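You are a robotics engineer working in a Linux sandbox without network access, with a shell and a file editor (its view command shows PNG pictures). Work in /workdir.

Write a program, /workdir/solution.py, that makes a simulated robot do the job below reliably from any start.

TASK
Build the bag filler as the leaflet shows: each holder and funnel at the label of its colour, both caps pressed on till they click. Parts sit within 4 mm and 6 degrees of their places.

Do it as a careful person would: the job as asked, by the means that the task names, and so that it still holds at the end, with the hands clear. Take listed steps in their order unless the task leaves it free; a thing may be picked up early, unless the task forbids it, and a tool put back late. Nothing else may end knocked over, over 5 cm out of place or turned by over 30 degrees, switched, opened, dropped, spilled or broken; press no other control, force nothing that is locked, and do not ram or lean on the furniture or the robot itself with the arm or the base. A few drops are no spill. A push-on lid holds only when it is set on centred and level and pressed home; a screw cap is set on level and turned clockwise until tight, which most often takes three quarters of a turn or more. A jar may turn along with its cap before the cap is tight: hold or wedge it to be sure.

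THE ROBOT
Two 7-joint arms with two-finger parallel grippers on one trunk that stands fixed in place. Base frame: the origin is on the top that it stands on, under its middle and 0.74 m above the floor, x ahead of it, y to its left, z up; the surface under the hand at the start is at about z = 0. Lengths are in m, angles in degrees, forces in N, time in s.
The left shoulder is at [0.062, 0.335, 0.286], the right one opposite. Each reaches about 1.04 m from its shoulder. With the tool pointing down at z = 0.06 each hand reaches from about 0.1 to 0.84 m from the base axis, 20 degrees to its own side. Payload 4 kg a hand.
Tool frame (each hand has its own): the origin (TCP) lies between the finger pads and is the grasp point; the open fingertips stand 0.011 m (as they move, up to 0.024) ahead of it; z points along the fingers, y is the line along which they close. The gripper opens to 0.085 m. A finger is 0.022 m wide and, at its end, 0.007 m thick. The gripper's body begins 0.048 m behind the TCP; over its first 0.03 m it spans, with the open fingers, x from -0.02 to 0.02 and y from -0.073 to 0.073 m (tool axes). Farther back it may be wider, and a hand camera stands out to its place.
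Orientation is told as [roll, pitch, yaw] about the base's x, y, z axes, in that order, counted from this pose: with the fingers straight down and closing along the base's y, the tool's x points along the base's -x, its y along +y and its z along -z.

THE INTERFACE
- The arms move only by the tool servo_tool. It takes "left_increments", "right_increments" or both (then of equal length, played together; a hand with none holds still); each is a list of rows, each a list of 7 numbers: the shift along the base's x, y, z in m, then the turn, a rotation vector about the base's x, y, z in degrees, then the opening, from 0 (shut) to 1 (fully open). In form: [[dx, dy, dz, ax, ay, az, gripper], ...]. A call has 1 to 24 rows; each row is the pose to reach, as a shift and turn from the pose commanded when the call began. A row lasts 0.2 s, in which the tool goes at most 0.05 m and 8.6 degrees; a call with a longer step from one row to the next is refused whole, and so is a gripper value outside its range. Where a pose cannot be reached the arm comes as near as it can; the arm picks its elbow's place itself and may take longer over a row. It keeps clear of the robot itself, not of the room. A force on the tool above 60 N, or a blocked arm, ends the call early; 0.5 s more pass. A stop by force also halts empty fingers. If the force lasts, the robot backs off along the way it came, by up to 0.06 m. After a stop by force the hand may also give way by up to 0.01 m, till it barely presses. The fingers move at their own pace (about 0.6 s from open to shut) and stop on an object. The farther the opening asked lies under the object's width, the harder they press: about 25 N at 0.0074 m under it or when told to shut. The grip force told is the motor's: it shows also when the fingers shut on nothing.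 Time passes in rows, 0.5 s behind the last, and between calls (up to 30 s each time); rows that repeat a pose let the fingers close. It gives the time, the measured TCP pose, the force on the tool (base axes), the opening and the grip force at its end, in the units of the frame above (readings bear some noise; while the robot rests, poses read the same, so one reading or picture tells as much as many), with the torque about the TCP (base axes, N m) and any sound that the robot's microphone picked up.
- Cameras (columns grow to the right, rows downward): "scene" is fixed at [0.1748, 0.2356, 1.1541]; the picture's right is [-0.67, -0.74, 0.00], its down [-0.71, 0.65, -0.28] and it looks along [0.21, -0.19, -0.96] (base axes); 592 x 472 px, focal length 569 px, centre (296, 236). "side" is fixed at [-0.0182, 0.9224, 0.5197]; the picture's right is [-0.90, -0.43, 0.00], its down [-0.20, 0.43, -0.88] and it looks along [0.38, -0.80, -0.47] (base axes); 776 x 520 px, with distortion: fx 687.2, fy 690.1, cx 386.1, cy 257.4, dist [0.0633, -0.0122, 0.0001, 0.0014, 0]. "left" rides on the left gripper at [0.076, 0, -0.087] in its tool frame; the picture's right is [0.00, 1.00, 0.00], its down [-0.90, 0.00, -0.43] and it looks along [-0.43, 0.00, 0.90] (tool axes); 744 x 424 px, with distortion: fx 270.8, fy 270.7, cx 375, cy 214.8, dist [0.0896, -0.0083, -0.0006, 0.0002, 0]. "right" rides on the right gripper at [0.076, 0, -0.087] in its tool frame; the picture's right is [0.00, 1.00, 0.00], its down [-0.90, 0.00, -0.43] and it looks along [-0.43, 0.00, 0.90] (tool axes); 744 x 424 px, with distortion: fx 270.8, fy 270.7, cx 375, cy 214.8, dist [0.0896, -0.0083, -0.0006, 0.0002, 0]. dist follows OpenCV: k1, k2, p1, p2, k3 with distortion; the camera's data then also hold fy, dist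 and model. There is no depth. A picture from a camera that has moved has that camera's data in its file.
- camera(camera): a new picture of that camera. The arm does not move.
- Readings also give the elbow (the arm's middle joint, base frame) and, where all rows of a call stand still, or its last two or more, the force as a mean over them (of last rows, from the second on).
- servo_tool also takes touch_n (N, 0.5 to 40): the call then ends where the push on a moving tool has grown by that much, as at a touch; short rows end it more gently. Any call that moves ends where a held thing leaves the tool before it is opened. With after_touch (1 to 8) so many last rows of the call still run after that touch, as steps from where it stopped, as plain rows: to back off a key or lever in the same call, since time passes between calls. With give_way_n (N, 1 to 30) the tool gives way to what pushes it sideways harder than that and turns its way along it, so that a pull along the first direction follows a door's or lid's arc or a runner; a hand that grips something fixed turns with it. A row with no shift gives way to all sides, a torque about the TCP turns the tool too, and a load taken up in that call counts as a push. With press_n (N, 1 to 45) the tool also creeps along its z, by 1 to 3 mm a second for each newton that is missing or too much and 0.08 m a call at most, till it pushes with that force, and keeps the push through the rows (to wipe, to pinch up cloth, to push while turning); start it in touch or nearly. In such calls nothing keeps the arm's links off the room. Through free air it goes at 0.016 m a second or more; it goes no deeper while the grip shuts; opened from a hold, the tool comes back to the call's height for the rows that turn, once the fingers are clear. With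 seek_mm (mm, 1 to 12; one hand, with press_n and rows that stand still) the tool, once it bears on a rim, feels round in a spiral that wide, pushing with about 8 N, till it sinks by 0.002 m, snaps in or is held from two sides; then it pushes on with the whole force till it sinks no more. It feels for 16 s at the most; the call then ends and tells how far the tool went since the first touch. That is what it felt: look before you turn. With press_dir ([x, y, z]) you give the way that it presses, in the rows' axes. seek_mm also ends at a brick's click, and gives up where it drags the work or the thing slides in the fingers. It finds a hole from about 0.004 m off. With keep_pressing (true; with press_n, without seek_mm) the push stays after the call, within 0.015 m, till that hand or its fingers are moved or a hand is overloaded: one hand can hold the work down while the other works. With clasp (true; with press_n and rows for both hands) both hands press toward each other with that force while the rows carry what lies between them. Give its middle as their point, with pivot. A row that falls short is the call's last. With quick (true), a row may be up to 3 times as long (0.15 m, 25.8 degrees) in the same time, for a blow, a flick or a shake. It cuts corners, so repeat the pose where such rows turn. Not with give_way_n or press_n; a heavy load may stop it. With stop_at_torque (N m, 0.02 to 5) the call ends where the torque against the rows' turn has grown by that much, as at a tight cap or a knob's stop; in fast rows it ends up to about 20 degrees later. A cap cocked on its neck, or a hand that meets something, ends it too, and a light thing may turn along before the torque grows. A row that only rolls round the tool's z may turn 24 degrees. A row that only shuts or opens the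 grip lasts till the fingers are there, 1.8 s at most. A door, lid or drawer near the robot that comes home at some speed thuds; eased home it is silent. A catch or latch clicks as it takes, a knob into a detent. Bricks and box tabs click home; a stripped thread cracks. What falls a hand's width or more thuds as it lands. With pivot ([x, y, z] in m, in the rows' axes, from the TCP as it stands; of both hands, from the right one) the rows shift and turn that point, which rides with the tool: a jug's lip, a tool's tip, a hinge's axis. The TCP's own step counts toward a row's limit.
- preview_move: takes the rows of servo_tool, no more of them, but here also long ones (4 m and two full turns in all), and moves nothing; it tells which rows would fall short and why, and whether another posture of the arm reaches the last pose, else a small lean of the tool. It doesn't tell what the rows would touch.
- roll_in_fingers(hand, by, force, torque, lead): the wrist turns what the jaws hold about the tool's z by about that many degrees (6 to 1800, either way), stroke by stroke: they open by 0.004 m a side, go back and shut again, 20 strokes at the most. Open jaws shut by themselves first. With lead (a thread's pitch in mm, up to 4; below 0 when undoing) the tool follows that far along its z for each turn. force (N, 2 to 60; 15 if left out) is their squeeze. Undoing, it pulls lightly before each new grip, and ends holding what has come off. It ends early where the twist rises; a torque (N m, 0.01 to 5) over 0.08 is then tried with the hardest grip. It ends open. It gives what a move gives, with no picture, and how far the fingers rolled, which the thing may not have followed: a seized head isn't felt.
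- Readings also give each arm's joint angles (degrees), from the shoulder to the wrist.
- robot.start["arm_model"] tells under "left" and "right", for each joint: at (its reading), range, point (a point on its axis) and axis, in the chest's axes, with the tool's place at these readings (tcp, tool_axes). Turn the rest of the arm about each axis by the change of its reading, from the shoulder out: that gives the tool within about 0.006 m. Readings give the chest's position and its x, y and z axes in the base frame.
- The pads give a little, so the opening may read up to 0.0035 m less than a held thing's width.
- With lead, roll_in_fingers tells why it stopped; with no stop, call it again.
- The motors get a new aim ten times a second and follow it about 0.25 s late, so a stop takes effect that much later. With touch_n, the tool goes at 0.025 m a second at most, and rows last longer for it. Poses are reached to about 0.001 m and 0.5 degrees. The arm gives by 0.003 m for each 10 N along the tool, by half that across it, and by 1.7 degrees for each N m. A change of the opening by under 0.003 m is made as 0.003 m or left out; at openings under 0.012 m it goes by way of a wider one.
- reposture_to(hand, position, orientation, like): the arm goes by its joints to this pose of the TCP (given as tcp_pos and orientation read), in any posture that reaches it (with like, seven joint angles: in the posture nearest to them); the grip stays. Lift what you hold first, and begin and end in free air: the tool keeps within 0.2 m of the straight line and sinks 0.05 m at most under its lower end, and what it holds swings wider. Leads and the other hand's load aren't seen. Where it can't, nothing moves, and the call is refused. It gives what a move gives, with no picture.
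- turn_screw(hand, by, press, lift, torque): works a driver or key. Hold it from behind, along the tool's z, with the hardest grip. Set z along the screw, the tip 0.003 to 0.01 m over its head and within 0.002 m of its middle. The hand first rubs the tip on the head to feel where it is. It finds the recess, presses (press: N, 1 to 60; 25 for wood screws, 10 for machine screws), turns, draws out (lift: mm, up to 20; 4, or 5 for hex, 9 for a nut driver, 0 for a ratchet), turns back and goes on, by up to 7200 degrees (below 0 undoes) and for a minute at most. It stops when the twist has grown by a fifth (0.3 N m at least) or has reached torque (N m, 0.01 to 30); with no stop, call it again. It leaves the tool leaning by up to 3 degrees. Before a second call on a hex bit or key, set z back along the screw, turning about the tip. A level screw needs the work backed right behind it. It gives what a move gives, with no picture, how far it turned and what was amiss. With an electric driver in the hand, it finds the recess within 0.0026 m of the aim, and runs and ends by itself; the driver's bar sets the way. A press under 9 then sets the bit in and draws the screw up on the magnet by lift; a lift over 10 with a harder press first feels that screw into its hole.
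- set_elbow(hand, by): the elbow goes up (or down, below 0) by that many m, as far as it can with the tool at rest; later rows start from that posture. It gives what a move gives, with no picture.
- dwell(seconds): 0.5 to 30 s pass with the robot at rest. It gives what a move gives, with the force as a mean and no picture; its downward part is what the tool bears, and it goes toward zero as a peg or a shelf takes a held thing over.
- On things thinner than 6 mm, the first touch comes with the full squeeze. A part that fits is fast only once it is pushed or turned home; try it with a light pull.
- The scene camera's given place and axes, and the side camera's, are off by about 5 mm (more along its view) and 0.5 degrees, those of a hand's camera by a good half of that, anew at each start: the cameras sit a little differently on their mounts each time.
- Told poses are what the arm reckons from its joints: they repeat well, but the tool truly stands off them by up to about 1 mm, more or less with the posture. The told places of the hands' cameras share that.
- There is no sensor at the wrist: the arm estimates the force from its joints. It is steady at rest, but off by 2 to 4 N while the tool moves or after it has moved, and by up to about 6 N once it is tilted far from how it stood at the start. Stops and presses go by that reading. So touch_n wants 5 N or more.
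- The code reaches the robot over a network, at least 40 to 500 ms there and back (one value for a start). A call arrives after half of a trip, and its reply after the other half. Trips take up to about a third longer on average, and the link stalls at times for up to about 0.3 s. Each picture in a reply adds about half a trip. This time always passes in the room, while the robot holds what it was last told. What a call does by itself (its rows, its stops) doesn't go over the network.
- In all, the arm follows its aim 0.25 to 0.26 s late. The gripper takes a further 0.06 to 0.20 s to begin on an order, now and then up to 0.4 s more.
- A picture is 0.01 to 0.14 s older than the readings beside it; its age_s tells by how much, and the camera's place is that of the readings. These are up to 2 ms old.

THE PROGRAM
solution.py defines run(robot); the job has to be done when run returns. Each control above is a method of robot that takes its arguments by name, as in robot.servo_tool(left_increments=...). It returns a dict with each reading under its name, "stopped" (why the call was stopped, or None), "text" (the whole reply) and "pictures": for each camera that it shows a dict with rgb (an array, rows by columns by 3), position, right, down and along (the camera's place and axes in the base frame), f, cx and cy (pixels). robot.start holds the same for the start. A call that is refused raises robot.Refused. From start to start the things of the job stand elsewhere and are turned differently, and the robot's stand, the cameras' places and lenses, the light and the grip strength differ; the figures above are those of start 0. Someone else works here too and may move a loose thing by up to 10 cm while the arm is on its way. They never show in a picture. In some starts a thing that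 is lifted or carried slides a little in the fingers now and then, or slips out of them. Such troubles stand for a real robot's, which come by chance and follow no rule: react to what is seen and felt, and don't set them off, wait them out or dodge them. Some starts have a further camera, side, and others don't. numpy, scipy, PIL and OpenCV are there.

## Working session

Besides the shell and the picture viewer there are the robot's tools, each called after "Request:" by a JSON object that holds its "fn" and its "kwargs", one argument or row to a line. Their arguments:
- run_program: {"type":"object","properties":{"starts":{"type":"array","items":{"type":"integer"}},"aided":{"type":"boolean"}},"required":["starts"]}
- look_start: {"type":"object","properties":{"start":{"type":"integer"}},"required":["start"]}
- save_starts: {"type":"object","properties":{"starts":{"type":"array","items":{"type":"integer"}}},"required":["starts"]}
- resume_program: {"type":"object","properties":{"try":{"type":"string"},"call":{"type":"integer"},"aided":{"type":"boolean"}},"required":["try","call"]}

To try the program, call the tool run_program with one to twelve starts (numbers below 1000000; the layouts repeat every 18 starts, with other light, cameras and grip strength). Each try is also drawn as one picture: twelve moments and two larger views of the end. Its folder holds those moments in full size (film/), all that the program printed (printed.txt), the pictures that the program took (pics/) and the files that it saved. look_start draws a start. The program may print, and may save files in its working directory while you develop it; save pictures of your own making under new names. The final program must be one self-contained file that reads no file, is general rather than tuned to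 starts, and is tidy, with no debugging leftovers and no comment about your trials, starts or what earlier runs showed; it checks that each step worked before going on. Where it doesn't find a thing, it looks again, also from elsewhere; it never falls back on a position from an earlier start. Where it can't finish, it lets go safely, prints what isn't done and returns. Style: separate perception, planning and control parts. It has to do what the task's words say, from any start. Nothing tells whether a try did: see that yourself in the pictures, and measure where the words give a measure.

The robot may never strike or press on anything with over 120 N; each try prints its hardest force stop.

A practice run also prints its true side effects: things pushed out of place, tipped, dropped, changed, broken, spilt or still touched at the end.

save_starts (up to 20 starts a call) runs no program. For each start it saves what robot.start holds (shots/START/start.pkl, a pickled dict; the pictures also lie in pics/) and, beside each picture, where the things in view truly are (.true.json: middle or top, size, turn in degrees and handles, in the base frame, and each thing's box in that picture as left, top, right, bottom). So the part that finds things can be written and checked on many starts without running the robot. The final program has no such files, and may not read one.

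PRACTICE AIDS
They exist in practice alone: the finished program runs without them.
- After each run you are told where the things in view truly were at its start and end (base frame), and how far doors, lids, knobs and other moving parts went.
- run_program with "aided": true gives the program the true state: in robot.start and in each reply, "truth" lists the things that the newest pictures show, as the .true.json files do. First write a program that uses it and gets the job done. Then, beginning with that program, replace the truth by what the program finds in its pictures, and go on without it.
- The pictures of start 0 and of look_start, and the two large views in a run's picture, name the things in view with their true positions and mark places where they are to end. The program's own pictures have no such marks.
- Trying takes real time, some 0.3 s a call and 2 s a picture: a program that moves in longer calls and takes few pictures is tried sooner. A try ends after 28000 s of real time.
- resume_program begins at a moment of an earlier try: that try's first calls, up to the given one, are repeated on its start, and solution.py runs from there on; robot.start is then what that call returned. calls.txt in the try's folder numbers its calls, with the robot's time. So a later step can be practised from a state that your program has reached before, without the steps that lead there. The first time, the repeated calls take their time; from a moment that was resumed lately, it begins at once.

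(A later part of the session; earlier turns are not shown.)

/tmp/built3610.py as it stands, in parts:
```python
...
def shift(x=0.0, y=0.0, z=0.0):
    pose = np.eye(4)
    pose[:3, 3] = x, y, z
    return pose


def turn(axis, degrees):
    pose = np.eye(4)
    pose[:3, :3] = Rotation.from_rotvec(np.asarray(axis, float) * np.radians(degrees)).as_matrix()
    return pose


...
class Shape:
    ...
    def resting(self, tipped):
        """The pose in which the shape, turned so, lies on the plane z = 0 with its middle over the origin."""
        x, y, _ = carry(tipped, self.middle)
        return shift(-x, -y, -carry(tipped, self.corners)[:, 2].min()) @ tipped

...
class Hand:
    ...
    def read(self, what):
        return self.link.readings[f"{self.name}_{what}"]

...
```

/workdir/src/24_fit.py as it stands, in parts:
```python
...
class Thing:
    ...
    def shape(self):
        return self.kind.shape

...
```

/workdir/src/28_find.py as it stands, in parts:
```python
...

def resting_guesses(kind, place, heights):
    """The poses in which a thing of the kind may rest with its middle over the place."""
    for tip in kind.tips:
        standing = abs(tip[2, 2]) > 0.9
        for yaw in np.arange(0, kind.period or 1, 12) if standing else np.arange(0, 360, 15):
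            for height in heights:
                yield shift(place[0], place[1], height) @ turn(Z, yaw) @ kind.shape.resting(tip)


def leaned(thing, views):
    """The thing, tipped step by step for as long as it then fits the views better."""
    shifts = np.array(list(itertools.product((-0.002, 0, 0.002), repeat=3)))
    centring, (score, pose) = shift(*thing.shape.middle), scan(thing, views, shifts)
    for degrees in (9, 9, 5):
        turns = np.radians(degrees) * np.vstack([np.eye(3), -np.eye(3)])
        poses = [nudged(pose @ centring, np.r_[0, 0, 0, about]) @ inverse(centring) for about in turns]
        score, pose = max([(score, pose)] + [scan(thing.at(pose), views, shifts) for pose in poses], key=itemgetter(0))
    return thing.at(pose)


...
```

```bash
cd /workdir && for f in tools/lib.py tools/pl.py tools/t_find2.py tools/mock.py tools/explib3.py tools/exp_survey.py tools/seelog.py tools/t_b.py; do echo "#### $f"; cat $f; done; ls view runs; cat view/ov.txt | head -120
```

```text
#### tools/lib.py
import glob,sys,pickle,numpy as np
def load(*extra):
    src=''.join(open(f).read() for f in sorted(glob.glob('/workdir/src/*.py'))+list(extra))
    import os;fn=f'/tmp/built{os.getpid()}.py';open(fn,'w').write(src)
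    import importlib.util
    sp=importlib.util.spec_from_file_location('built',fn);m=importlib.util.module_from_spec(sp);sys.modules['built']=m;sp.loader.exec_module(m);return m
#### tools/pl.py
"""perception test helpers"""
import sys;sys.path.insert(0,'/workdir/tools')
from lib import *
import cv2,time,glob
from mont import mont
M=load()
KN={'filler base':'BASE','funnel deck':'DECK','locking cap':'CAP','upright':'UPRIGHT','stopper':'STOPPER','funnel board':'FUNNEL_BOARD','filler frame board':'FRAME_BOARD','filler leaflet':'LEAFLET'}
def kind_of(t): return getattr(M,KN.get(t['name']) or t['name'].split()[-1].upper())
def views_of(path):
    L=pickle.load(open(path,'rb'));mounts={h:np.eye(4) for h in M.HANDS};V=[]
    for e in L:
        if e['hand'] not in mounts: continue
        v=M.View(e['pic'],mounts[e['hand']],e['w'][e['hand']]);v.tag=e['tag'];v.hand=e['hand'];v.truth=e['truth'];V.append(v)
    return V,mounts
def all_truth(V):
    a={}
    for v in V:
        for t in v.truth or []: a[t['name'],tuple(t['centre'])]=t
    return list(a.values())
def tthing(t):
    k=kind_of(t);c=t['name'].split()[0]
    return M.Thing(k,M.shift(*t['centre'][:2],t['foot_top_z'][0])@M.turn(M.Z,t['yaw'])@k.shape.resting(k.tips[0]),c if c in M.COLOURS else '')
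def draw(v,things,scale=4,pad=12,others=(),gamma=0.7,full=False):
    S=[M.Sighting(v,t,[o for o in list(things)+list(others) if o is not t]) for t in things];S=[s for s in S if len(s)]
    if not S and not full: return None
    if full: lo=np.zeros(2,int);hi=np.array([744,424])
    else: px=np.vstack([s.in_picture()[0] for s in S]);lo=np.maximum(px.min(0)-pad,0).astype(int);hi=(px.max(0)+pad).astype(int)
    im=v.rgb[lo[1]:hi[1],lo[0]:hi[0],::-1]
    if scale>20: scale=min(8,scale/max(im.shape[:2]))
    im=cv2.resize(im,None,fx=scale,fy=scale,interpolation=cv2.INTER_CUBIC);im=(255*(im/255)**gamma).astype('uint8')
    for s in S:
        for p,a,r in zip(s.in_picture()[0],s.agreement(),s.rim):
            q=(p-lo+0.5)*scale-0.5;cv2.circle(im,(int(round(q[0])),int(round(q[1]))),1 if r and scale>1.5 else 0,(255,0,255) if a<0.4 else (255,255,0),-1)
    return im
#### tools/t_find2.py
from pl import *
U=np.array([1000]*3+[57.3]*3)
def near(T,p,name=None):
    t=min((t for t in T if 'board' not in t['name'] and (name is None or kind_of(t) is name)),key=lambda t:np.linalg.norm(np.subtract(t['centre'],p)));return t,np.subtract(p,t['centre'])*1000
def data(s):
    V,mounts=views_of(sorted(glob.glob(f'runs/0[01][90]_start{s}/log.pkl'))[-1]);return V,[v for v in V if v.tag=='survey'],all_truth(V),mounts
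if __name__=='__main__':
  for s in map(int,sys.argv[1:]):
    V,S,T,mounts=data(s);t0=time.time()
    lf=[t for t in T if 'leaflet' in t['name']][0]
    room=M.Room(M.find_wall(S,M.X,(0.56,0.9)),-M.find_wall(S,-M.Y,(0.42,0.95)))
    base=M.find_base(S);M.calibrate(base,[v for v in V if v.tag in('survey','base')],list(mounts.values()))
    things=[base]+[M.fit(M.Thing(k,M.flat_guesses(k,0.008,S)[0]),S,M.FLAT,[base]) for k in M.BOARDS]
    things.append(M.find_deck(S,things));things.append(M.find_leaflet(S,room))
    err=[int(min([np.linalg.norm((t.middle-u['centre'])[:2]) for u in T if kind_of(u) is t.kind]or[-.001])*1000) for t in things]
    sc,order=M.label_colours(base,S)
    print('==',s,'room',round(room.back,3),round(room.side,3),err,[round(float(M.support(t,S,things)),2) for t in things],round(sc,2),''.join(c[0] for c in order),round(time.time()-t0,1))
    for kind,m,n in ((M.UPRIGHT,'brown',2),*[(k,c,1) for k in (M.FUNNEL,M.HOLDER) for c in M.COLOURS],(M.CAP,'black',2),(M.STOPPER,'white',3)):
        t0=time.time();F=M.find_loose(kind,m,n,S,things,room);things+=F;out=[]
        for t in F:
            u,d=near(T,t.middle,kind);tl=M.angle_between(t.pose[:3,2],M.Z);bad=np.linalg.norm(d[:2])>5 or abs(tl-u['tilt'])>4
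            out.append(f"{M.support(t,M.nearest_views(S,t.middle,6),things):.2f}"[1:]+(f" BAD{np.round(d).astype(int).tolist()}t{tl:.0f}/{u['tilt']}" if bad else ''))
        print(kind.name[0]+m[0],*out,'MISSING'*(len(F)<n),end='|')
    print()
    pickle.dump(dict(room=(room.back,room.side),things=[(t.kind.name,t.pose,t.colour) for t in things],mounts=mounts),open(f'/workdir/view/scene{s}.pkl','wb'))
def saved(s):
    V,S,T,mounts=data(s);d=pickle.load(open(f'/workdir/view/scene{s}.pkl','rb'))
    for h in mounts: mounts[h][:]=d['mounts'][h]
    K={k.name:k for k in vars(M).values() if isinstance(k,M.Kind)}
    return V,S,T,[M.Thing(K[n],p,c) for n,p,c in d['things']],M.Room(*d['room'])
#### tools/mock.py
import pickle,numpy as np,sys
from scipy.spatial.transform import Rotation
from ov import truth
class Mock:
    class Refused(Exception): pass
    def __init__(s,n,M):
        s.M=M;s.start=pickle.load(open(f'/workdir/shots/{n}/start.pkl','rb'));s.start['truth']=truth(n);s.o=dict(s.start);s.k={h:M['Kinematics'](h) for h in ('left','right')}
    def set(s,h,q):
        T=s.k[h].tool(q);s.o=dict(s.o);s.o[h+'_joint angles']=[float(v) for v in q];s.o[h+'_tcp_pos']=T[:3,3].round(4).tolist();s.o[h+'_orientation']=Rotation.from_matrix((T@s.M['TOOL_DOWN'])[:3,:3]).as_euler('xyz',degrees=True).round(2).tolist();return s.o
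    def reposture_to(s,hand,position,orientation,like): return s.set(hand,np.array(like))
    def servo_tool(s,**kw):
        for h in s.k:
            if h+'_increments' in kw:
                q=np.array(s.o[h+'_joint angles']);T0=s.k[h].tool(q)
                for r in np.array(kw[h+'_increments']):
                    q,ok=s.k[h].follow(q,s.M['nudged'](T0,np.r_[r[:3],np.radians(r[3:6])]),steps=2);q=q[0]
                    if not ok[0]: print('MOCK: out of range',q.round())
                s.set(h,q)
        return s.o
    def camera(s,camera): print('MOCK snap',camera);return {'pictures':{camera:None}}
if __name__=='__main__':
    import runpy,os
    M=runpy.run_path('solution.py');m=Mock(int(sys.argv[1]),M);os.chdir('/tmp');M['run'](m)
#### tools/explib3.py
import pickle,time
def tpose(t): return shift(*t['centre'])@turn(Z,t['yaw'])
def room(back,side):
    return [box((-1,1),(-1,1.5),(-0.1,0)),box((back-0.372,1),(-1,1.5),(0.657,0.69)),box((back-0.01,1),(-1,1.5),(0,1)),box((-1,1),(-1,side+0.01),(0,1)),
       box((-0.11,0.075),(-0.055,0.055),(0,0.135)),Solid(shift(-0.085,0,0.44)@turn(Y,-12.4),(0.03,0.03,0.33),0.03)]
def truth_solids(things,back,side):
    s=room(back,side)+[Solid(shift(back-0.11,side+0.76,0.133)@turn(Y,36)@shift(0.05),(0.055,0.25,0.165))]
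    for t in things:
        if 'leaflet' in t['name']: pass
        elif t['tilt']>30: s.append(cylinder(0.05,(0,0.06),*t['centre'][:2]))
        else: s.append(Solid(tpose(t),tuple(np.array(t['size'])/2)))
    return s
def blind_solids(back,side):
    return room(back,side)+[box((0.05,0.7),(-0.6,0.9),(0,0.15)),Solid(shift(back-0.11,0.12,0.133)@turn(Y,36)@shift(0.05),(0.055,0.38,0.165))]
def view_pose(target,dist,az,lean,beta=10):
    R=turn(Z,az)@turn(Y,-lean)@TOOL_DOWN;C=R@CAMERA_MOUNT
    ray=C[:3,2]*np.cos(np.radians(beta))-C[:3,1]*np.sin(np.radians(beta))
    return shift(*(np.array(target)-dist*ray-C[:3,3]))@R
PARK={'left':np.array([-60.,-12,0,124,0,68,0]),'right':np.array([-15.,-12,0,124,0,68,0])}
class LogLink(Link):
    def call(s,c,**a):
        t=s.readings['time'];o=super().call(c,**a)
        h=a.get('hand') or ('left' if 'left_increments' in a else 'right')
        LOG.append(' '.join(map(str,(' ',c[:5],h,len(a.get(h+'_increments',[])),round(o['time']-t,1),o[h+'_tcp_pos'],np.round(o[h+'_joint angles']).astype(int),'F',o[h+'_force'],o[h+'_grip_width'],(o['stopped'] or '')[:90],{k:v for k,v in o.items() if k not in s.robot.start and 'allow' not in k and 'mean' not in k and 'stopped' not in k} or ''))))
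        if o['stopped'] and 'changed by as much' not in o['stopped']: print(LOG[-1])
        return o
LOG=[]
class Rig:
    def __init__(s,robot):
        s.r=robot;s.link=LogLink(robot);s.h={h:Hand(s.link,h) for h in HANDS};s.things=list(robot.start['truth']);s.log=[];s.load={h:np.zeros((0,4)) for h in HANDS};s.blind=True
        V=[View(robot.start['pictures'][h],np.eye(4),0.085) for h in HANDS];s.back=find_wall(V,X,(0.56,0.9)) or 0.62;s.side=-(find_wall(V,-Y,(0.42,0.95)) or 0.49)
    def space(s,h):
        o=s.h[HANDS[h=='left']];os=o.arm.solids(o.posture)
        return Space(s.h[h].arm,(blind_solids(s.back,s.side) if s.blind else truth_solids(s.things,s.back,s.side))+os,np.vstack([gripper_spheres(s.h[h].opening),s.load[h]]))
    def travel(s,h,T,onward=()):
        sp=s.space(h)
        if np.ndim(T)==2 and sphere_gaps(sp.solids,[T],sp.riders)[0]<0.012: return False
        return s.h[h].travel(sp,T,onward)
    def snap(s,h,tag):
        o=s.r.camera(camera=h);s.log.append(dict(tag=tag,hand=h,pic=o['pictures'][h],truth=o.get('truth'),tools={k:s.h[k].pose for k in HANDS},w={k:s.h[k].opening for k in HANDS},q={k:s.h[k].posture for k in HANDS}))
        for t in o.get('truth') or []:
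            same=[u for u in s.things if u['name']==t['name']];n={'stopper':3,'upright':2,'locking cap':2}.get(t['name'],1)
            d=[np.linalg.norm(np.subtract(u['centre'],t['centre'])) for u in same]
            if same and (min(d)<0.005 or len(same)>=n): s.things.remove(same[int(np.argmin(d))])
            s.things.append(t)
    def save(s): pickle.dump(s.log,open('log.pkl','wb'));open('moves.txt','w').write('\n'.join(LOG))
    def find(s,name,i=0): return [t for t in s.things if t['name']==name][i]
#### tools/exp_survey.py
ST={'right':[(0.42,-0.34,180),(0.42,-0.14,180),(0.42,0.06,180),(0.28,0.02,180),(0.28,-0.16,180),(0.28,-0.36,180),(0.33,-0.36,90),(0.33,-0.2,90),(0.33,-0.04,90)],
    'left':[(0.42,0.2,180),(0.42,0.45,180),(0.42,0.68,180),(0.28,0.7,180),(0.28,0.48,180),(0.28,0.24,180),(0.33,0.22,270),(0.33,0.4,270),(0.33,0.58,270)]}
def run(robot):
    g=Rig(robot)
    def look(h,target,az,tag,dists=(0.24,0.28),leans=(0,15,30,-10)):
        for d,da,lean in sorted(itertools.product(dists,(0,20,-20,40,-40),leans),key=lambda c:c[0]*300+abs(c[1])+abs(c[2]-leans[0])):
            if g.travel(h,view_pose(target,d,az+da,lean)): g.snap(h,tag);return True
        print('no view',h,tag,az)
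    for h in ('right','left','right'):
        if not g.travel(h,PARK[h]): print('no park',h)
    for h in ('right','left'):
        for x,y,yaw in ST[h]:
            if g.travel(h,shift(x,y,0.21)@turn(Z,yaw)@TOOL_DOWN): g.snap(h,'survey')
            else: print('no',h,x,y,yaw)
        if not g.travel(h,PARK[h]): print('no park',h)
    g.blind=False
    for h in ('left','right'):
        b=g.find('filler base')
        for az in ((90,270) if h=='right' else (270,90)): look(h,b['centre'],az,'base')
        for t in list(g.things):
            if (t['centre'][1]>b['centre'][1]+0.1)==(h=='left') and t['tilt']>20 and 'leaflet' not in t['name']:
                for az in (120,240): look(h,t['centre'],az,'odd '+t['name'],(0.17,0.2,0.25),(20,0,35))
        if not g.travel(h,PARK[h]): print('no park',h)
    g.save()
#### tools/seelog.py
import pickle,sys,cv2,numpy as np
from mont import mont
L=pickle.load(open(sys.argv[1],'rb'));idx=[int(i) for i in sys.argv[4:]] or range(len(L))
ims=[]
for i in idx:
    e=L[i];im=e['pic']['rgb'][...,::-1].copy();cv2.putText(im,f"{i} {e['tag']}",(3,16),0,0.6,(0,255,255),2);ims.append(im)
cv2.imwrite('view/a.png',mont(ims,int(sys.argv[2]),int(sys.argv[3]) or None))
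#### tools/t_b.py
from t_find2 import *
ims=[]
for s,n,c in ((2,'stopper','white'),(11,'stopper','white'),(13,'red funnel','red')):
    V,S,T,things,room=saved(s)
    u=max([u for u in T if u['name']==n],key=lambda u:u['tilt']);k=kind_of(u)
    P=M.material_places(k,c,S,things,room);d=[int(np.linalg.norm((p-u['centre'])[:2])*1000) for p in P]
    sc,t=M.pose_near(k,c,np.array(u['centre']),S,things);W=M.nearest_views(S,t.middle,6)
    print(s,u['centre'],len(P),[(i,x) for i,x in enumerate(d) if x<45],round(sc,2),np.round(M.edge_evidence(t,W,things)),round(M.material_share(t,W,things),2),[(i,round(M.pose_near(k,c,P[i],S,things)[0],2)) for i,x in enumerate(d) if x<45][:3])
    row=[draw(v,[t],280,pad=25,others=things) for v in W];ims+=row+[None]*(6-len(row))
cv2.imwrite('view/a.png',mont([i if i is not None else np.zeros((9,9,3),'uint8') for i in ims],6))
runs:
002_start0
003_start10
004_start0
005_start0
006_start0
007_start0
008_start0
009_start0
009_start10
009_start12
009_start2
009_start5
009_start7
010_start1
010_start11
010_start13
010_start14
010_start15
010_start16
010_start17
010_start3
010_start4
010_start6
010_start8
010_start9

view:
a.png
b.png
m.txt
ov.txt
scene0.pkl
scene1.pkl
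scene10.pkl
scene11.pkl
scene12.pkl
scene13.pkl
scene14.pkl
scene15.pkl
scene16.pkl
scene17.pkl
scene2.pkl
scene3.pkl
scene4.pkl
scene5.pkl
scene6.pkl
scene7.pkl
scene8.pkl
scene9.pkl
== start 0 ['scene', 'right', 'left', 'side'] [0.3747, 0.0412, 0.2712] [0.2889, -0.2412, 0.3431] [-0.1, -0.1, 0.1] [0.1, 0.0, 0.0] [-0.0001, -0.0, 0.2859] {'scene': ((472, 592, 3), 569.4), 'right': ((424, 744, 3), 270.8), 'left': ((424, 744, 3), 270.8), 'side': ((520, 776, 3), 687.2)}
   filler base [0.311, 0.022, 0.013] [0.33, 0.11, 0.026] -154.0 0 [0.0, 0.026]
   filler leaflet [0.62, 0.05, 0.133] [0.42, 0.193, 0.265] -90.0 0 [0.0, 0.265]
   funnel deck [0.369, 0.339, 0.021] [0.308, 0.058, 0.01] 3.0 0 [0.016, 0.026]
   green bag holder [0.177, -0.281, 0.032] [0.052, 0.036, 0.052] -143.0 12 [0.0, 0.064]
   green funnel [0.46, -0.147, 0.05] [0.059, 0.059, 0.084] -177.0 0 [0.008, 0.092]
   locking cap [0.181, 0.417, 0.01] [0.023, 0.023, 0.019] -152.0 0 [0.0, 0.019]
   locking cap [0.325, 0.446, 0.018] [0.023, 0.023, 0.019] 8.0 0 [0.008, 0.027]
   red bag holder [0.178, -0.361, 0.032] [0.052, 0.036, 0.052] 162.0 13 [0.0, 0.064]
   red funnel [0.445, -0.28, 0.05] [0.059, 0.059, 0.084] -90.0 0 [0.008, 0.092]
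   stopper [0.371, -0.22, 0.047] [0.031, 0.031, 0.078] 149.0 0 [0.008, 0.086]
   stopper [0.377, -0.401, 0.047] [0.031, 0.031, 0.078] 105.0 0 [0.008, 0.086]
   stopper [0.292, -0.382, 0.047] [0.031, 0.031, 0.078] 25.0 0 [0.008, 0.086]
   upright [0.429, 0.523, 0.078] [0.012, 0.058, 0.14] -87.0 0 [0.008, 0.148]
   upright [0.433, 0.448, 0.078] [0.012, 0.058, 0.14] -87.0 0 [0.008, 0.148]
   yellow bag holder [0.268, -0.153, 0.034] [0.052, 0.036, 0.052] 94.0 0 [0.008, 0.06]
   yellow funnel [0.474, -0.411, 0.05] [0.059, 0.059, 0.084] -32.0 0 [0.008, 0.092]
== start 1 ['scene', 'right', 'left', 'side'] [0.4302, 0.1628, 0.2528] [0.4879, -0.2395, 0.2256] [0.0, 0.0, 0.0] [0.1, 0.0, 0.1] [-0.0, 0.0001, 0.2856] {'scene': ((472, 592, 3), 548.0), 'right': ((424, 744, 3), 270.8), 'left': ((424, 744, 3), 270.8), 'side': ((520, 776, 3), 636.4)}
   filler base [0.284, 0.156, 0.013] [0.33, 0.11, 0.026] 34.0 0 [0.0, 0.026]
   filler leaflet [0.621, 0.153, 0.133] [0.42, 0.193, 0.265] -91.0 0 [0.0, 0.265]
   funnel deck [0.336, 0.394, 0.021] [0.308, 0.058, 0.01] 7.0 0 [0.016, 0.026]
   green bag holder [0.218, -0.157, 0.034] [0.052, 0.036, 0.052] -47.0 0 [0.008, 0.06]
   green funnel [0.439, -0.044, 0.05] [0.059, 0.059, 0.084] 126.0 0 [0.008, 0.092]
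   locking cap [0.224, 0.598, 0.018] [0.023, 0.023, 0.019] -47.0 0 [0.008, 0.027]
   locking cap [0.191, 0.516, 0.018] [0.023, 0.023, 0.019] 112.0 0 [0.008, 0.027]
   red bag holder [0.193, -0.261, 0.034] [0.052, 0.036, 0.052] -113.0 0 [0.008, 0.06]
   red funnel [0.432, -0.172, 0.05] [0.059, 0.059, 0.084] -90.0 0 [0.008, 0.092]
   stopper [0.415, -0.237, 0.047] [0.031, 0.031, 0.078] -36.0 0 [0.008, 0.086]
   stopper [0.491, -0.322, 0.039] [0.031, 0.031, 0.078] -127.0 0 [0.0, 0.078]
   stopper [0.497, -0.122, 0.047] [0.031, 0.031, 0.078] -148.0 0 [0.008, 0.086]
   upright [0.385, 0.581, 0.078] [0.012, 0.058, 0.14] -83.0 0 [0.008, 0.148]
   upright [0.393, 0.506, 0.078] [0.012, 0.058, 0.14] -83.0 0 [0.008, 0.148]
   yellow bag holder [0.264, -0.046, 0.034] [0.052, 0.036, 0.052] 25.0 0 [0.008, 0.06]
   yellow funnel [0.321, -0.305, 0.05] [0.059, 0.059, 0.084] 42.0 0 [0.008, 0.092]
== start 2 ['scene', 'right', 'left', 'side'] [0.3553, 0.1231, 0.2244] [0.5481, -0.2649, 0.2243] [0.0, 0.0, 0.1] [0.0, 0.0, 0.0] [0.0001, 0.0, 0.2856] {'scene': ((472, 592, 3), 526.2), 'right': ((424, 744, 3), 270.8), 'left': ((424, 744, 3), 270.8), 'side': ((520, 776, 3), 569.8)}
   filler base [0.309, 0.108, 0.013] [0.33, 0.11, 0.026] -95.0 0 [0.0, 0.026]
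   filler leaflet [0.57, 0.1, 0.133] [0.42, 0.193, 0.265] -90.0 0 [0.0, 0.265]
   funnel deck [0.3, 0.345, 0.021] [0.308, 0.058, 0.01] 0.0 0 [0.016, 0.026]
   green bag holder [0.172, -0.247, 0.034] [0.052, 0.036, 0.052] -161.0 0 [0.008, 0.06]
   green funnel [0.395, -0.142, 0.05] [0.059, 0.059, 0.084] -90.0 0 [0.008, 0.092]
   locking cap [0.189, 0.576, 0.013] [0.023, 0.023, 0.019] 84.0 25 [0.0, 0.027]
   locking cap [0.32, 0.491, 0.018] [0.023, 0.023, 0.019] 97.0 0 [0.008, 0.027]
   red bag holder [0.227, -0.323, 0.034] [0.052, 0.036, 0.052] 171.0 0 [0.008, 0.06]
   red funnel [0.395, -0.23, 0.05] [0.059, 0.059, 0.084] -90.0 0 [0.008, 0.092]
   stopper [0.231, -0.108, 0.047] [0.031, 0.031, 0.078] -157.0 0 [0.008, 0.086]
   stopper [0.529, -0.209, 0.013] [0.031, 0.031, 0.078] 126.0 97 [-0.009, 0.035]
   stopper [0.308, -0.305, 0.047] [0.031, 0.031, 0.078] 157.0 0 [0.008, 0.086]
   upright [0.37, 0.525, 0.078] [0.012, 0.058, 0.14] -90.0 0 [0.008, 0.148]
   upright [0.37, 0.45, 0.078] [0.012, 0.058, 0.14] -90.0 0 [0.008, 0.148]
   yellow bag holder [0.153, -0.125, 0.034] [0.052, 0.036, 0.052] -45.0 0 [0.008, 0.06]
   yellow funnel [0.42, -0.347, 0.05] [0.059, 0.059, 0.084] 96.0 0 [0.008, 0.092]
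== start 3 ['scene', 'right', 'left', 'side'] [0.5351, 0.0981, 0.2254] [0.2753, -0.2562, 0.3283] [0.0, -0.1, 0.2] [0.1, 0.1, 0.1] [0.0001, 0.0001, 0.2858] {'scene': ((472, 592, 3), 601.8), 'right': ((424, 744, 3), 270.8), 'left': ((424, 744, 3), 270.8), 'side': ((520, 776, 3), 546.9)}
   filler base [0.288, 0.03, 0.013] [0.33, 0.11, 0.026] -172.0 0 [0.0, 0.026]
   filler leaflet [0.612, 0.086, 0.133] [0.42, 0.193, 0.265] -89.0 0 [0.0, 0.265]
   funnel deck [0.324, 0.292, 0.021] [0.308, 0.058, 0.01] 5.0 0 [0.016, 0.026]
   green bag holder [0.231, -0.24, 0.034] [0.052, 0.036, 0.052] 76.0 0 [0.008, 0.06]
   green funnel [0.368, -0.153, 0.05] [0.059, 0.059, 0.084] 108.0 0 [0.008, 0.092]
   locking cap [0.208, 0.491, 0.018] [0.023, 0.023, 0.019] -160.0 0 [0.008, 0.027]
   locking cap [0.19, 0.406, 0.018] [0.023, 0.023, 0.019] -13.0 0 [0.008, 0.027]
   red bag holder [0.191, -0.335, 0.034] [0.052, 0.036, 0.052] 23.0 0 [0.008, 0.06]
   red funnel [0.486, -0.236, 0.05] [0.059, 0.059, 0.084] -126.0 0 [0.008, 0.092]
   stopper [0.272, -0.152, 0.047] [0.031, 0.031, 0.078] -3.0 0 [0.008, 0.086]
   stopper [0.405, -0.319, 0.047] [0.031, 0.031, 0.078] -114.0 0 [0.008, 0.086]
   stopper [0.218, -0.464, 0.013] [0.031, 0.031, 0.078] 37.0 97 [-0.009, 0.035]
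   upright [0.377, 0.477, 0.078] [0.012, 0.058, 0.14] -85.0 0 [0.008, 0.148]
   upright [0.384, 0.403, 0.078] [0.012, 0.058, 0.14] -85.0 0 [0.008, 0.148]
   yellow bag holder [0.212, -0.167, 0.034] [0.052, 0.036, 0.052] -86.0 0 [0.008, 0.06]
   yellow funnel [0.48, -0.34, 0.05] [0.059, 0.059, 0.084] -12.0 0 [0.008, 0.092]
== start 4 ['scene', 'right', 'left', 'side'] [0.3162, 0.7305, 0.274] [0.373, -0.0473, 0.2988] [0.1, 0.0, 0.1] [0.0, -0.1, 0.1] [-0.0001, 0.0001, 0.2858] {'scene': ((472, 592, 3), 648.4), 'right': ((424, 744, 3), 270.8), 'left': ((424, 744, 3), 270.8), 'side': ((520, 776, 3), 687.2)}
   filler base [0.297, 0.222, 0.013] [0.33, 0.11, 0.026] 34.0 0 [0.0, 0.026]
   funnel board [0.35, -0.13, 0.012] [0.27, 0.32, 0.024] -90.0 0 [0.0, 0.024]
   funnel deck [0.333, 0.494, 0.021] [0.308, 0.058, 0.01] -1.0 0 [0.016, 0.026]
   green bag holder [0.288, -0.148, 0.034] [0.052, 0.036, 0.052] 54.0 0 [0.008, 0.06]
   green funnel [0.417, -0.045, 0.05] [0.059, 0.059, 0.084] -113.0 0 [0.008, 0.092]
   locking cap [0.316, 0.621, 0.018] [0.023, 0.023, 0.019] -173.0 0 [0.008, 0.027]
   locking cap [0.328, 0.563, 0.018] [0.023, 0.023, 0.019] -136.0 0 [0.008, 0.027]
   red bag holder [0.251, -0.277, 0.032] [0.052, 0.036, 0.052] 17.0 15 [0.0, 0.063]
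   red funnel [0.445, -0.13, 0.05] [0.059, 0.059, 0.084] -90.0 0 [0.008, 0.092]
   stopper [0.377, -0.198, 0.047] [0.031, 0.031, 0.078] 37.0 0 [0.008, 0.086]
   stopper [0.114, -0.136, 0.013] [0.031, 0.031, 0.078] 97.0 97 [-0.013, 0.039]
   stopper [0.526, -0.095, 0.039] [0.031, 0.031, 0.078] -8.0 0 [0.0, 0.078]
   upright [0.406, 0.673, 0.078] [0.012, 0.058, 0.14] -91.0 0 [0.008, 0.148]
   upright [0.405, 0.598, 0.078] [0.012, 0.058, 0.14] -91.0 0 [0.008, 0.148]
   yellow bag holder [0.215, -0.058, 0.034] [0.052, 0.036, 0.052] 163.0 0 [0.008, 0.06]
   yellow funnel [0.455, -0.26, 0.05] [0.059, 0.059, 0.084] 4.0 0 [0.008, 0.092]
== start 5 ['scene', 'right', 'left', 'side'] [0.4492, 0.0982, 0.2242] [0.4618, -0.2867, 0.2771] [0.0, 0.0, 0.1] [0.1, 0.0, 0.0] [-0.0001, 0.0, 0.2858] {'scene': ((472, 592, 3), 530.2), 'right': ((424, 744, 3), 270.8), 'left': ((424, 744, 3), 270.8), 'side': ((520, 776, 3), 687.2)}
   filler base [0.351, 0.056, 0.013] [0.33, 0.11, 0.026] -90.0 0 [0.0, 0.026]
   filler leaflet [0.62, 0.05, 0.133] [0.42, 0.193, 0.265] -90.0 0 [0.0, 0.265]
   funnel deck [0.381, 0.341, 0.021] [0.308, 0.058, 0.01] 2.0 0 [0.016, 0.026]
   green bag holder [0.226, -0.286, 0.034] [0.052, 0.036, 0.052] -135.0 0 [0.008, 0.06]
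   green funnel [0.47, -0.17, 0.05] [0.059, 0.059, 0.084] 162.0 0 [0.008, 0.092]
   locking cap [0.374, 0.472, 0.018] [0.023, 0.023, 0.019] 98.0 0 [0.008, 0.027]
   locking cap [0.33, 0.44, 0.018] [0.023, 0.023, 0.019] -88.0 0 [0.008, 0.027]
   red bag holder [0.295, -0.458, 0.018] [0.052, 0.036, 0.052] 178.0 90 [0.0, 0.036]
   red funnel [0.445, -0.28, 0.05] [0.059, 0.059, 0.084] -90.0 0 [0.008, 0.092]
   stopper [0.365, -0.275, 0.047] [0.031, 0.031, 0.078] -74.0 0 [0.008, 0.086]
   stopper [0.31, -0.26, 0.047] [0.031, 0.031, 0.078] 2.0 0 [0.008, 0.086]
   stopper [0.299, -0.362, 0.047] [0.031, 0.031, 0.078] 149.0 0 [0.008, 0.086]
   upright [0.446, 0.523, 0.078] [0.012, 0.058, 0.14] -88.0 0 [0.008, 0.148]
   upright [0.448, 0.448, 0.078] [0.012, 0.058, 0.14] -88.0 0 [0.008, 0.148]
   yellow bag holder [0.306, -0.16, 0.034] [0.052, 0.036, 0.052] -40.0 0 [0.008, 0.06]
   yellow funnel [0.454, -0.455, 0.023] [0.059, 0.059, 0.084] 13.0 77 [-0.027, 0.072]
== start 6 ['scene', 'right', 'left', 'side'] [0.5274, 0.2585, 0.2911] [0.3527, -0.1311, 0.3012] [0.1, 0.0, 0.1] [0.0, 0.0, 0.0] [-0.0002, -0.0001, 0.2859] {'scene': ((472, 592, 3), 550.5), 'right': ((424, 744, 3), 270.8), 'left': ((424, 744, 3), 270.8), 'side': ((520, 776, 3), 687.2)}
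   filler base [0.29, 0.108, 0.013] [0.33, 0.11, 0.026] -89.0 0 [0.0, 0.026]
   filler leaflet [0.62, 0.1, 0.133] [0.42, 0.193, 0.265] -90.0 0 [0.0, 0.265]
   funnel deck [0.34, 0.387, 0.021] [0.308, 0.058, 0.01] 5.0 0 [0.016, 0.026]
   green bag holder [0.177, -0.258, 0.032] [0.052, 0.036, 0.052] -129.0 12 [0.0, 0.064]
   green funnel [0.451, -0.099, 0.05] [0.059, 0.059, 0.084] 0.0 0 [0.008, 0.092]
   locking cap [0.32, 0.546, 0.018] [0.023, 0.023, 0.019] 41.0 0 [0.008, 0.027]
   locking cap [0.373, 0.457, 0.018] [0.023, 0.023, 0.019] -95.0 0 [0.008, 0.027]
   red bag holder [0.174, -0.362, 0.031] [0.052, 0.036, 0.052] 14.0 13 [0.0, 0.062]
   red funnel [0.468, -0.242, 0.05] [0.059, 0.059, 0.084] -172.0 0 [0.008, 0.092]
   stopper [0.301, -0.159, 0.047] [0.031, 0.031, 0.078] 156.0 0 [0.008, 0.086]
   stopper [0.322, -0.288, 0.047] [0.031, 0.031, 0.078] -75.0 0 [0.008, 0.086]
   stopper [0.384, -0.153, 0.047] [0.031, 0.031, 0.078] 179.0 0 [0.008, 0.086]
   upright [0.393, 0.573, 0.078] [0.012, 0.058, 0.14] -85.0 0 [0.008, 0.148]
   upright [0.4, 0.498, 0.078] [0.012, 0.058, 0.14] -85.0 0 [0.008, 0.148]
   yellow bag holder [0.233, -0.128, 0.034] [0.052, 0.036, 0.052] -147.0 0 [0.008, 0.06]
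   yellow funnel [0.31, -0.356, 0.05] [0.059, 0.059, 0.084] -80.0 0 [0.008, 0.092]
== start 7 ['scene', 'right', 'left', 'side'] [0.335, 0.1711, 0.2605] [0.3502, -0.1384, 0.2244] [0.0, 0.0, 0.0] [0.0, 0.0, 0.0] [0.0, 0.0, 0.2859] {'scene': ((472, 592, 3), 510.7), 'right': ((424, 744, 3), 270.8), 'left': ((424, 744, 3), 270.8), 'side': ((520, 776, 3), 687.2)}
```

View /workdir/start0/pics/000_scene.png

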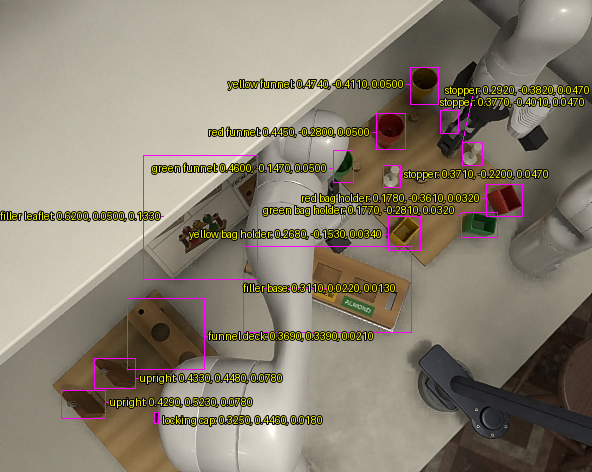

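View /workdir/start0/pics/000_side.png

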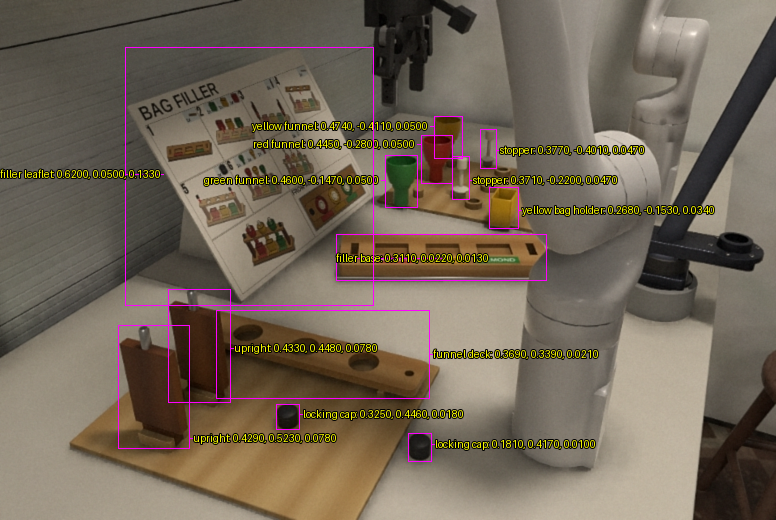

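```bash
cd /workdir && python3 - <<'E'
import re
p='src/28_find.py';s=open(p).read()
old=s[s.index("def resting_guesses"):s.index("def leaned")]
new='''def resting_guesses(kind, place, heights):
    """The poses in which a thing of the kind may rest with its middle or, lying long, either end over the place."""
    for tip in kind.tips:
        standing = abs(tip[2, 2]) > 0.9
        yaws = np.arange(0, kind.period or 1, 12) if standing else np.arange(0, 360, 15)
        offsets = (0,) if standing or kind.may_lean else (-0.02, 0.02)
        for yaw, offset, height in itertools.product(yaws, offsets, heights):
            yield shift(place[0], place[1], height) @ turn(Z, yaw) @ shift(*offset * tip[:2, 2]) @ kind.shape.resting(tip)


'''
s=s.replace(old,new)
open(p,'w').write(s)
E
export OMP_NUM_THREADS=1; cd /workdir; (time python3 tools/t_find2.py 2 11 13 17 0 4 5 7 10 > /tmp/a.txt) 2>/tmp/ta & (python3 tools/t_find2.py 1 3 6 8 9 12 14 15 16 > /tmp/b.txt); wait; cat /tmp/a.txt /tmp/b.txt /tmp/ta
```

```text
== 2 room 0.667 -0.65 [0, 1, 1, 0, 0] [0.74, 0.43, 0.48, 0.65, 0.67] 0.83 ryg 14.1
ub .62 .60 |fr .62 |fy .69 |fg .65 |hr .61 |hy .59 |hg .59 |cb .86 .79 |sw .73 .72 .59 |
== 11 room 0.715 -0.695 [1, 1, 1, 1, 1] [0.77, 0.47, 0.51, 0.7, 0.73] 0.87 ryg 14.3
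ub .66 .63 |fr .72 |fy .74 |fg .72 |hr .64 |hy .62 |hg .67 |cb .93 .89 |sw .78 .74 .73 |
== 13 room 0.673 -0.65 [0, 2, 0, 0, 10] [0.76, 0.4, 0.45, 0.73, 0.63] 0.92 ryg 10.2
ub .69 .64 |fr .58 |fy .74 |fg .73 |hr .63 |hy .62 |hg .64 |cb .94 .77 BAD[0, 0, -2]t177/0 |sw .79 .76 .76 |
== 17 room 0.718 -0.659 [0, 2, 1, 1, 1] [0.75, 0.45, 0.55, 0.73, 0.68] 0.92 ryg 10.5
ub .64 .63 |fr .72 |fy .65 |fg .64 |hr .54 |hy .58 BAD[0, 0, -2]t90/0 |hg .54 |cb .85 .63 BAD[0, 1, -5]t178/0 |sw .75 .74 .67 |
== 0 room 0.709 -0.701 [0, 2, 0, 0, 0] [0.81, 0.46, 0.6, 0.75, 0.74] 0.9 ryg 16.5
ub .74 .67 |fr .73 |fy .78 |fg .79 |hr .58 |hy .75 |hg .72 |cb .93 .91 |sw .83 .79 .77 |
== 4 room 0.721 -0.551 [0, 2, 1, 0, 0] [0.79, 0.44, 0.48, 0.74, 0.72] 0.91 ryg 14.4
ub .59 .55 |fr .73 |fy .71 |fg .74 |hr .58 |hy .65 |hg .62 |cb .93 .93 |sw .78 .71 .66 |
== 5 room 0.721 -0.701 [0, 1, 1, 0, 0] [0.76, 0.53, 0.47, 0.69, 0.74] 0.89 ryg 14.9
ub .59 .59 |fr .72 |fy .77 |fg .75 |hr .69 |hy .71 |hg .67 |cb .93 .91 |sw .80 .80 .78 |
== 7 room 0.67 -0.644 [0, 1, 2, 0, 0] [0.75, 0.47, 0.4, 0.63, 0.64] 0.88 ryg 25.7
ub .56 .56 |fr .77 |fy .69 |fg .74 |hr .66 |hy .66 |hg .67 |cb .89 .78 |sw .81 .80 .68 |
== 10 room 0.667 -0.71 [0, 0, 0, 0, 6] [0.78, 0.5, 0.49, 0.7, 0.72] 0.93 ryg 14.0
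ub .55 .50 |fr .75 |fy .78 |fg .76 |hr .66 |hy .66 |hg .67 |cb .92 .92 |sw .81 .81 .71 |
== 1 room 0.721 -0.596 [0, 1, 2, 1, 5] [0.78, 0.43, 0.51, 0.71, 0.45] 0.91 ryg 22.8
ub .59 .59 |fr .77 |fy .75 |fg .73 |hr .72 |hy .69 |hg .67 |cb .94 .93 |sw .80 .64 .70 |
== 3 room 0.721 -0.698 [0, 1, 0, 0, 2] [0.7, 0.47, 0.54, 0.71, 0.49] 0.89 ryg 12.6
ub .66 .63 |fr .75 |fy .71 |fg .73 |hr .59 |hy .56 |hg .62 |cb .93 .89 |sw .80 .74 .64 |
== 6 room 0.712 -0.65 [0, 2, 0, 1, 1] [0.73, 0.43, 0.55, 0.67, 0.65] 0.86 ryg 11.7
ub .61 .60 |fr .63 |fy .67 |fg .63 |hr .50 |hy .54 |hg .52 |cb .92 .89 |sw .74 .72 .73 |
== 8 room 0.718 -0.698 [0, 2, 0, 0, 1] [0.73, 0.48, 0.58, 0.76, 0.74] 0.9 ryg 10.3
ub .68 .68 |fr .70 |fy .71 |fg .72 |hr .60 |hy .60 |hg .55 |cb .94 .90 |sw .79 .78 .75 |
== 9 room 0.709 -0.491 [0, 0, 0, 0, 10] [0.75, 0.46, 0.53, 0.74, 0.45] 0.88 ryg 18.9
ub .60 .48 |fr .64 |fy .64 |fg .70 |hr .54 |hy .55 |hg .53 |cb .93 .92 |sw .74 .71 .58 |
== 12 room 0.724 -0.596 [1, 2, 0, 0, 3] [0.74, 0.46, 0.58, 0.74, 0.72] 0.87 ryg 18.9
ub .66 .64 |fr .64 |fy .64 |fg .65 |hr .55 |hy .60 |hg .56 |cb .90 .87 |sw .70 .70 .69 |
== 14 room 0.718 -0.599 [0, 2, 1, 0, 2] [0.79, 0.46, 0.6, 0.73, 0.76] 0.93 ryg 19.5
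ub .61 .62 |fr .70 |fy .75 |fg .73 |hr .65 |hy .66 |hg .69 |cb .93 .88 |sw .79 .77 .65 |
== 15 room 0.718 -0.758 [0, 2, 1, 0, 2] [0.77, 0.49, 0.54, 0.73, 0.74] 0.92 ryg 17.4
ub .68 .64 |fr .72 |fy .72 |fg .67 |hr .64 |hy .67 |hg .62 |cb .94 .93 |sw .80 .76 .79 |
== 16 room 0.724 -0.599 [0, 2, 2, 0, 1] [0.75, 0.43, 0.5, 0.74, 0.74] 0.92 ryg 11.3
ub .62 .64 |fr .65 |fy .66 |fg .64 |hr .56 |hy .61 |hg .55 BAD[2, -2, 0]t4/0 |cb .92 .91 |sw .73 .75 .60 |

real	7m50.850s
user	7m44.212s
sys	0m2.133s
```

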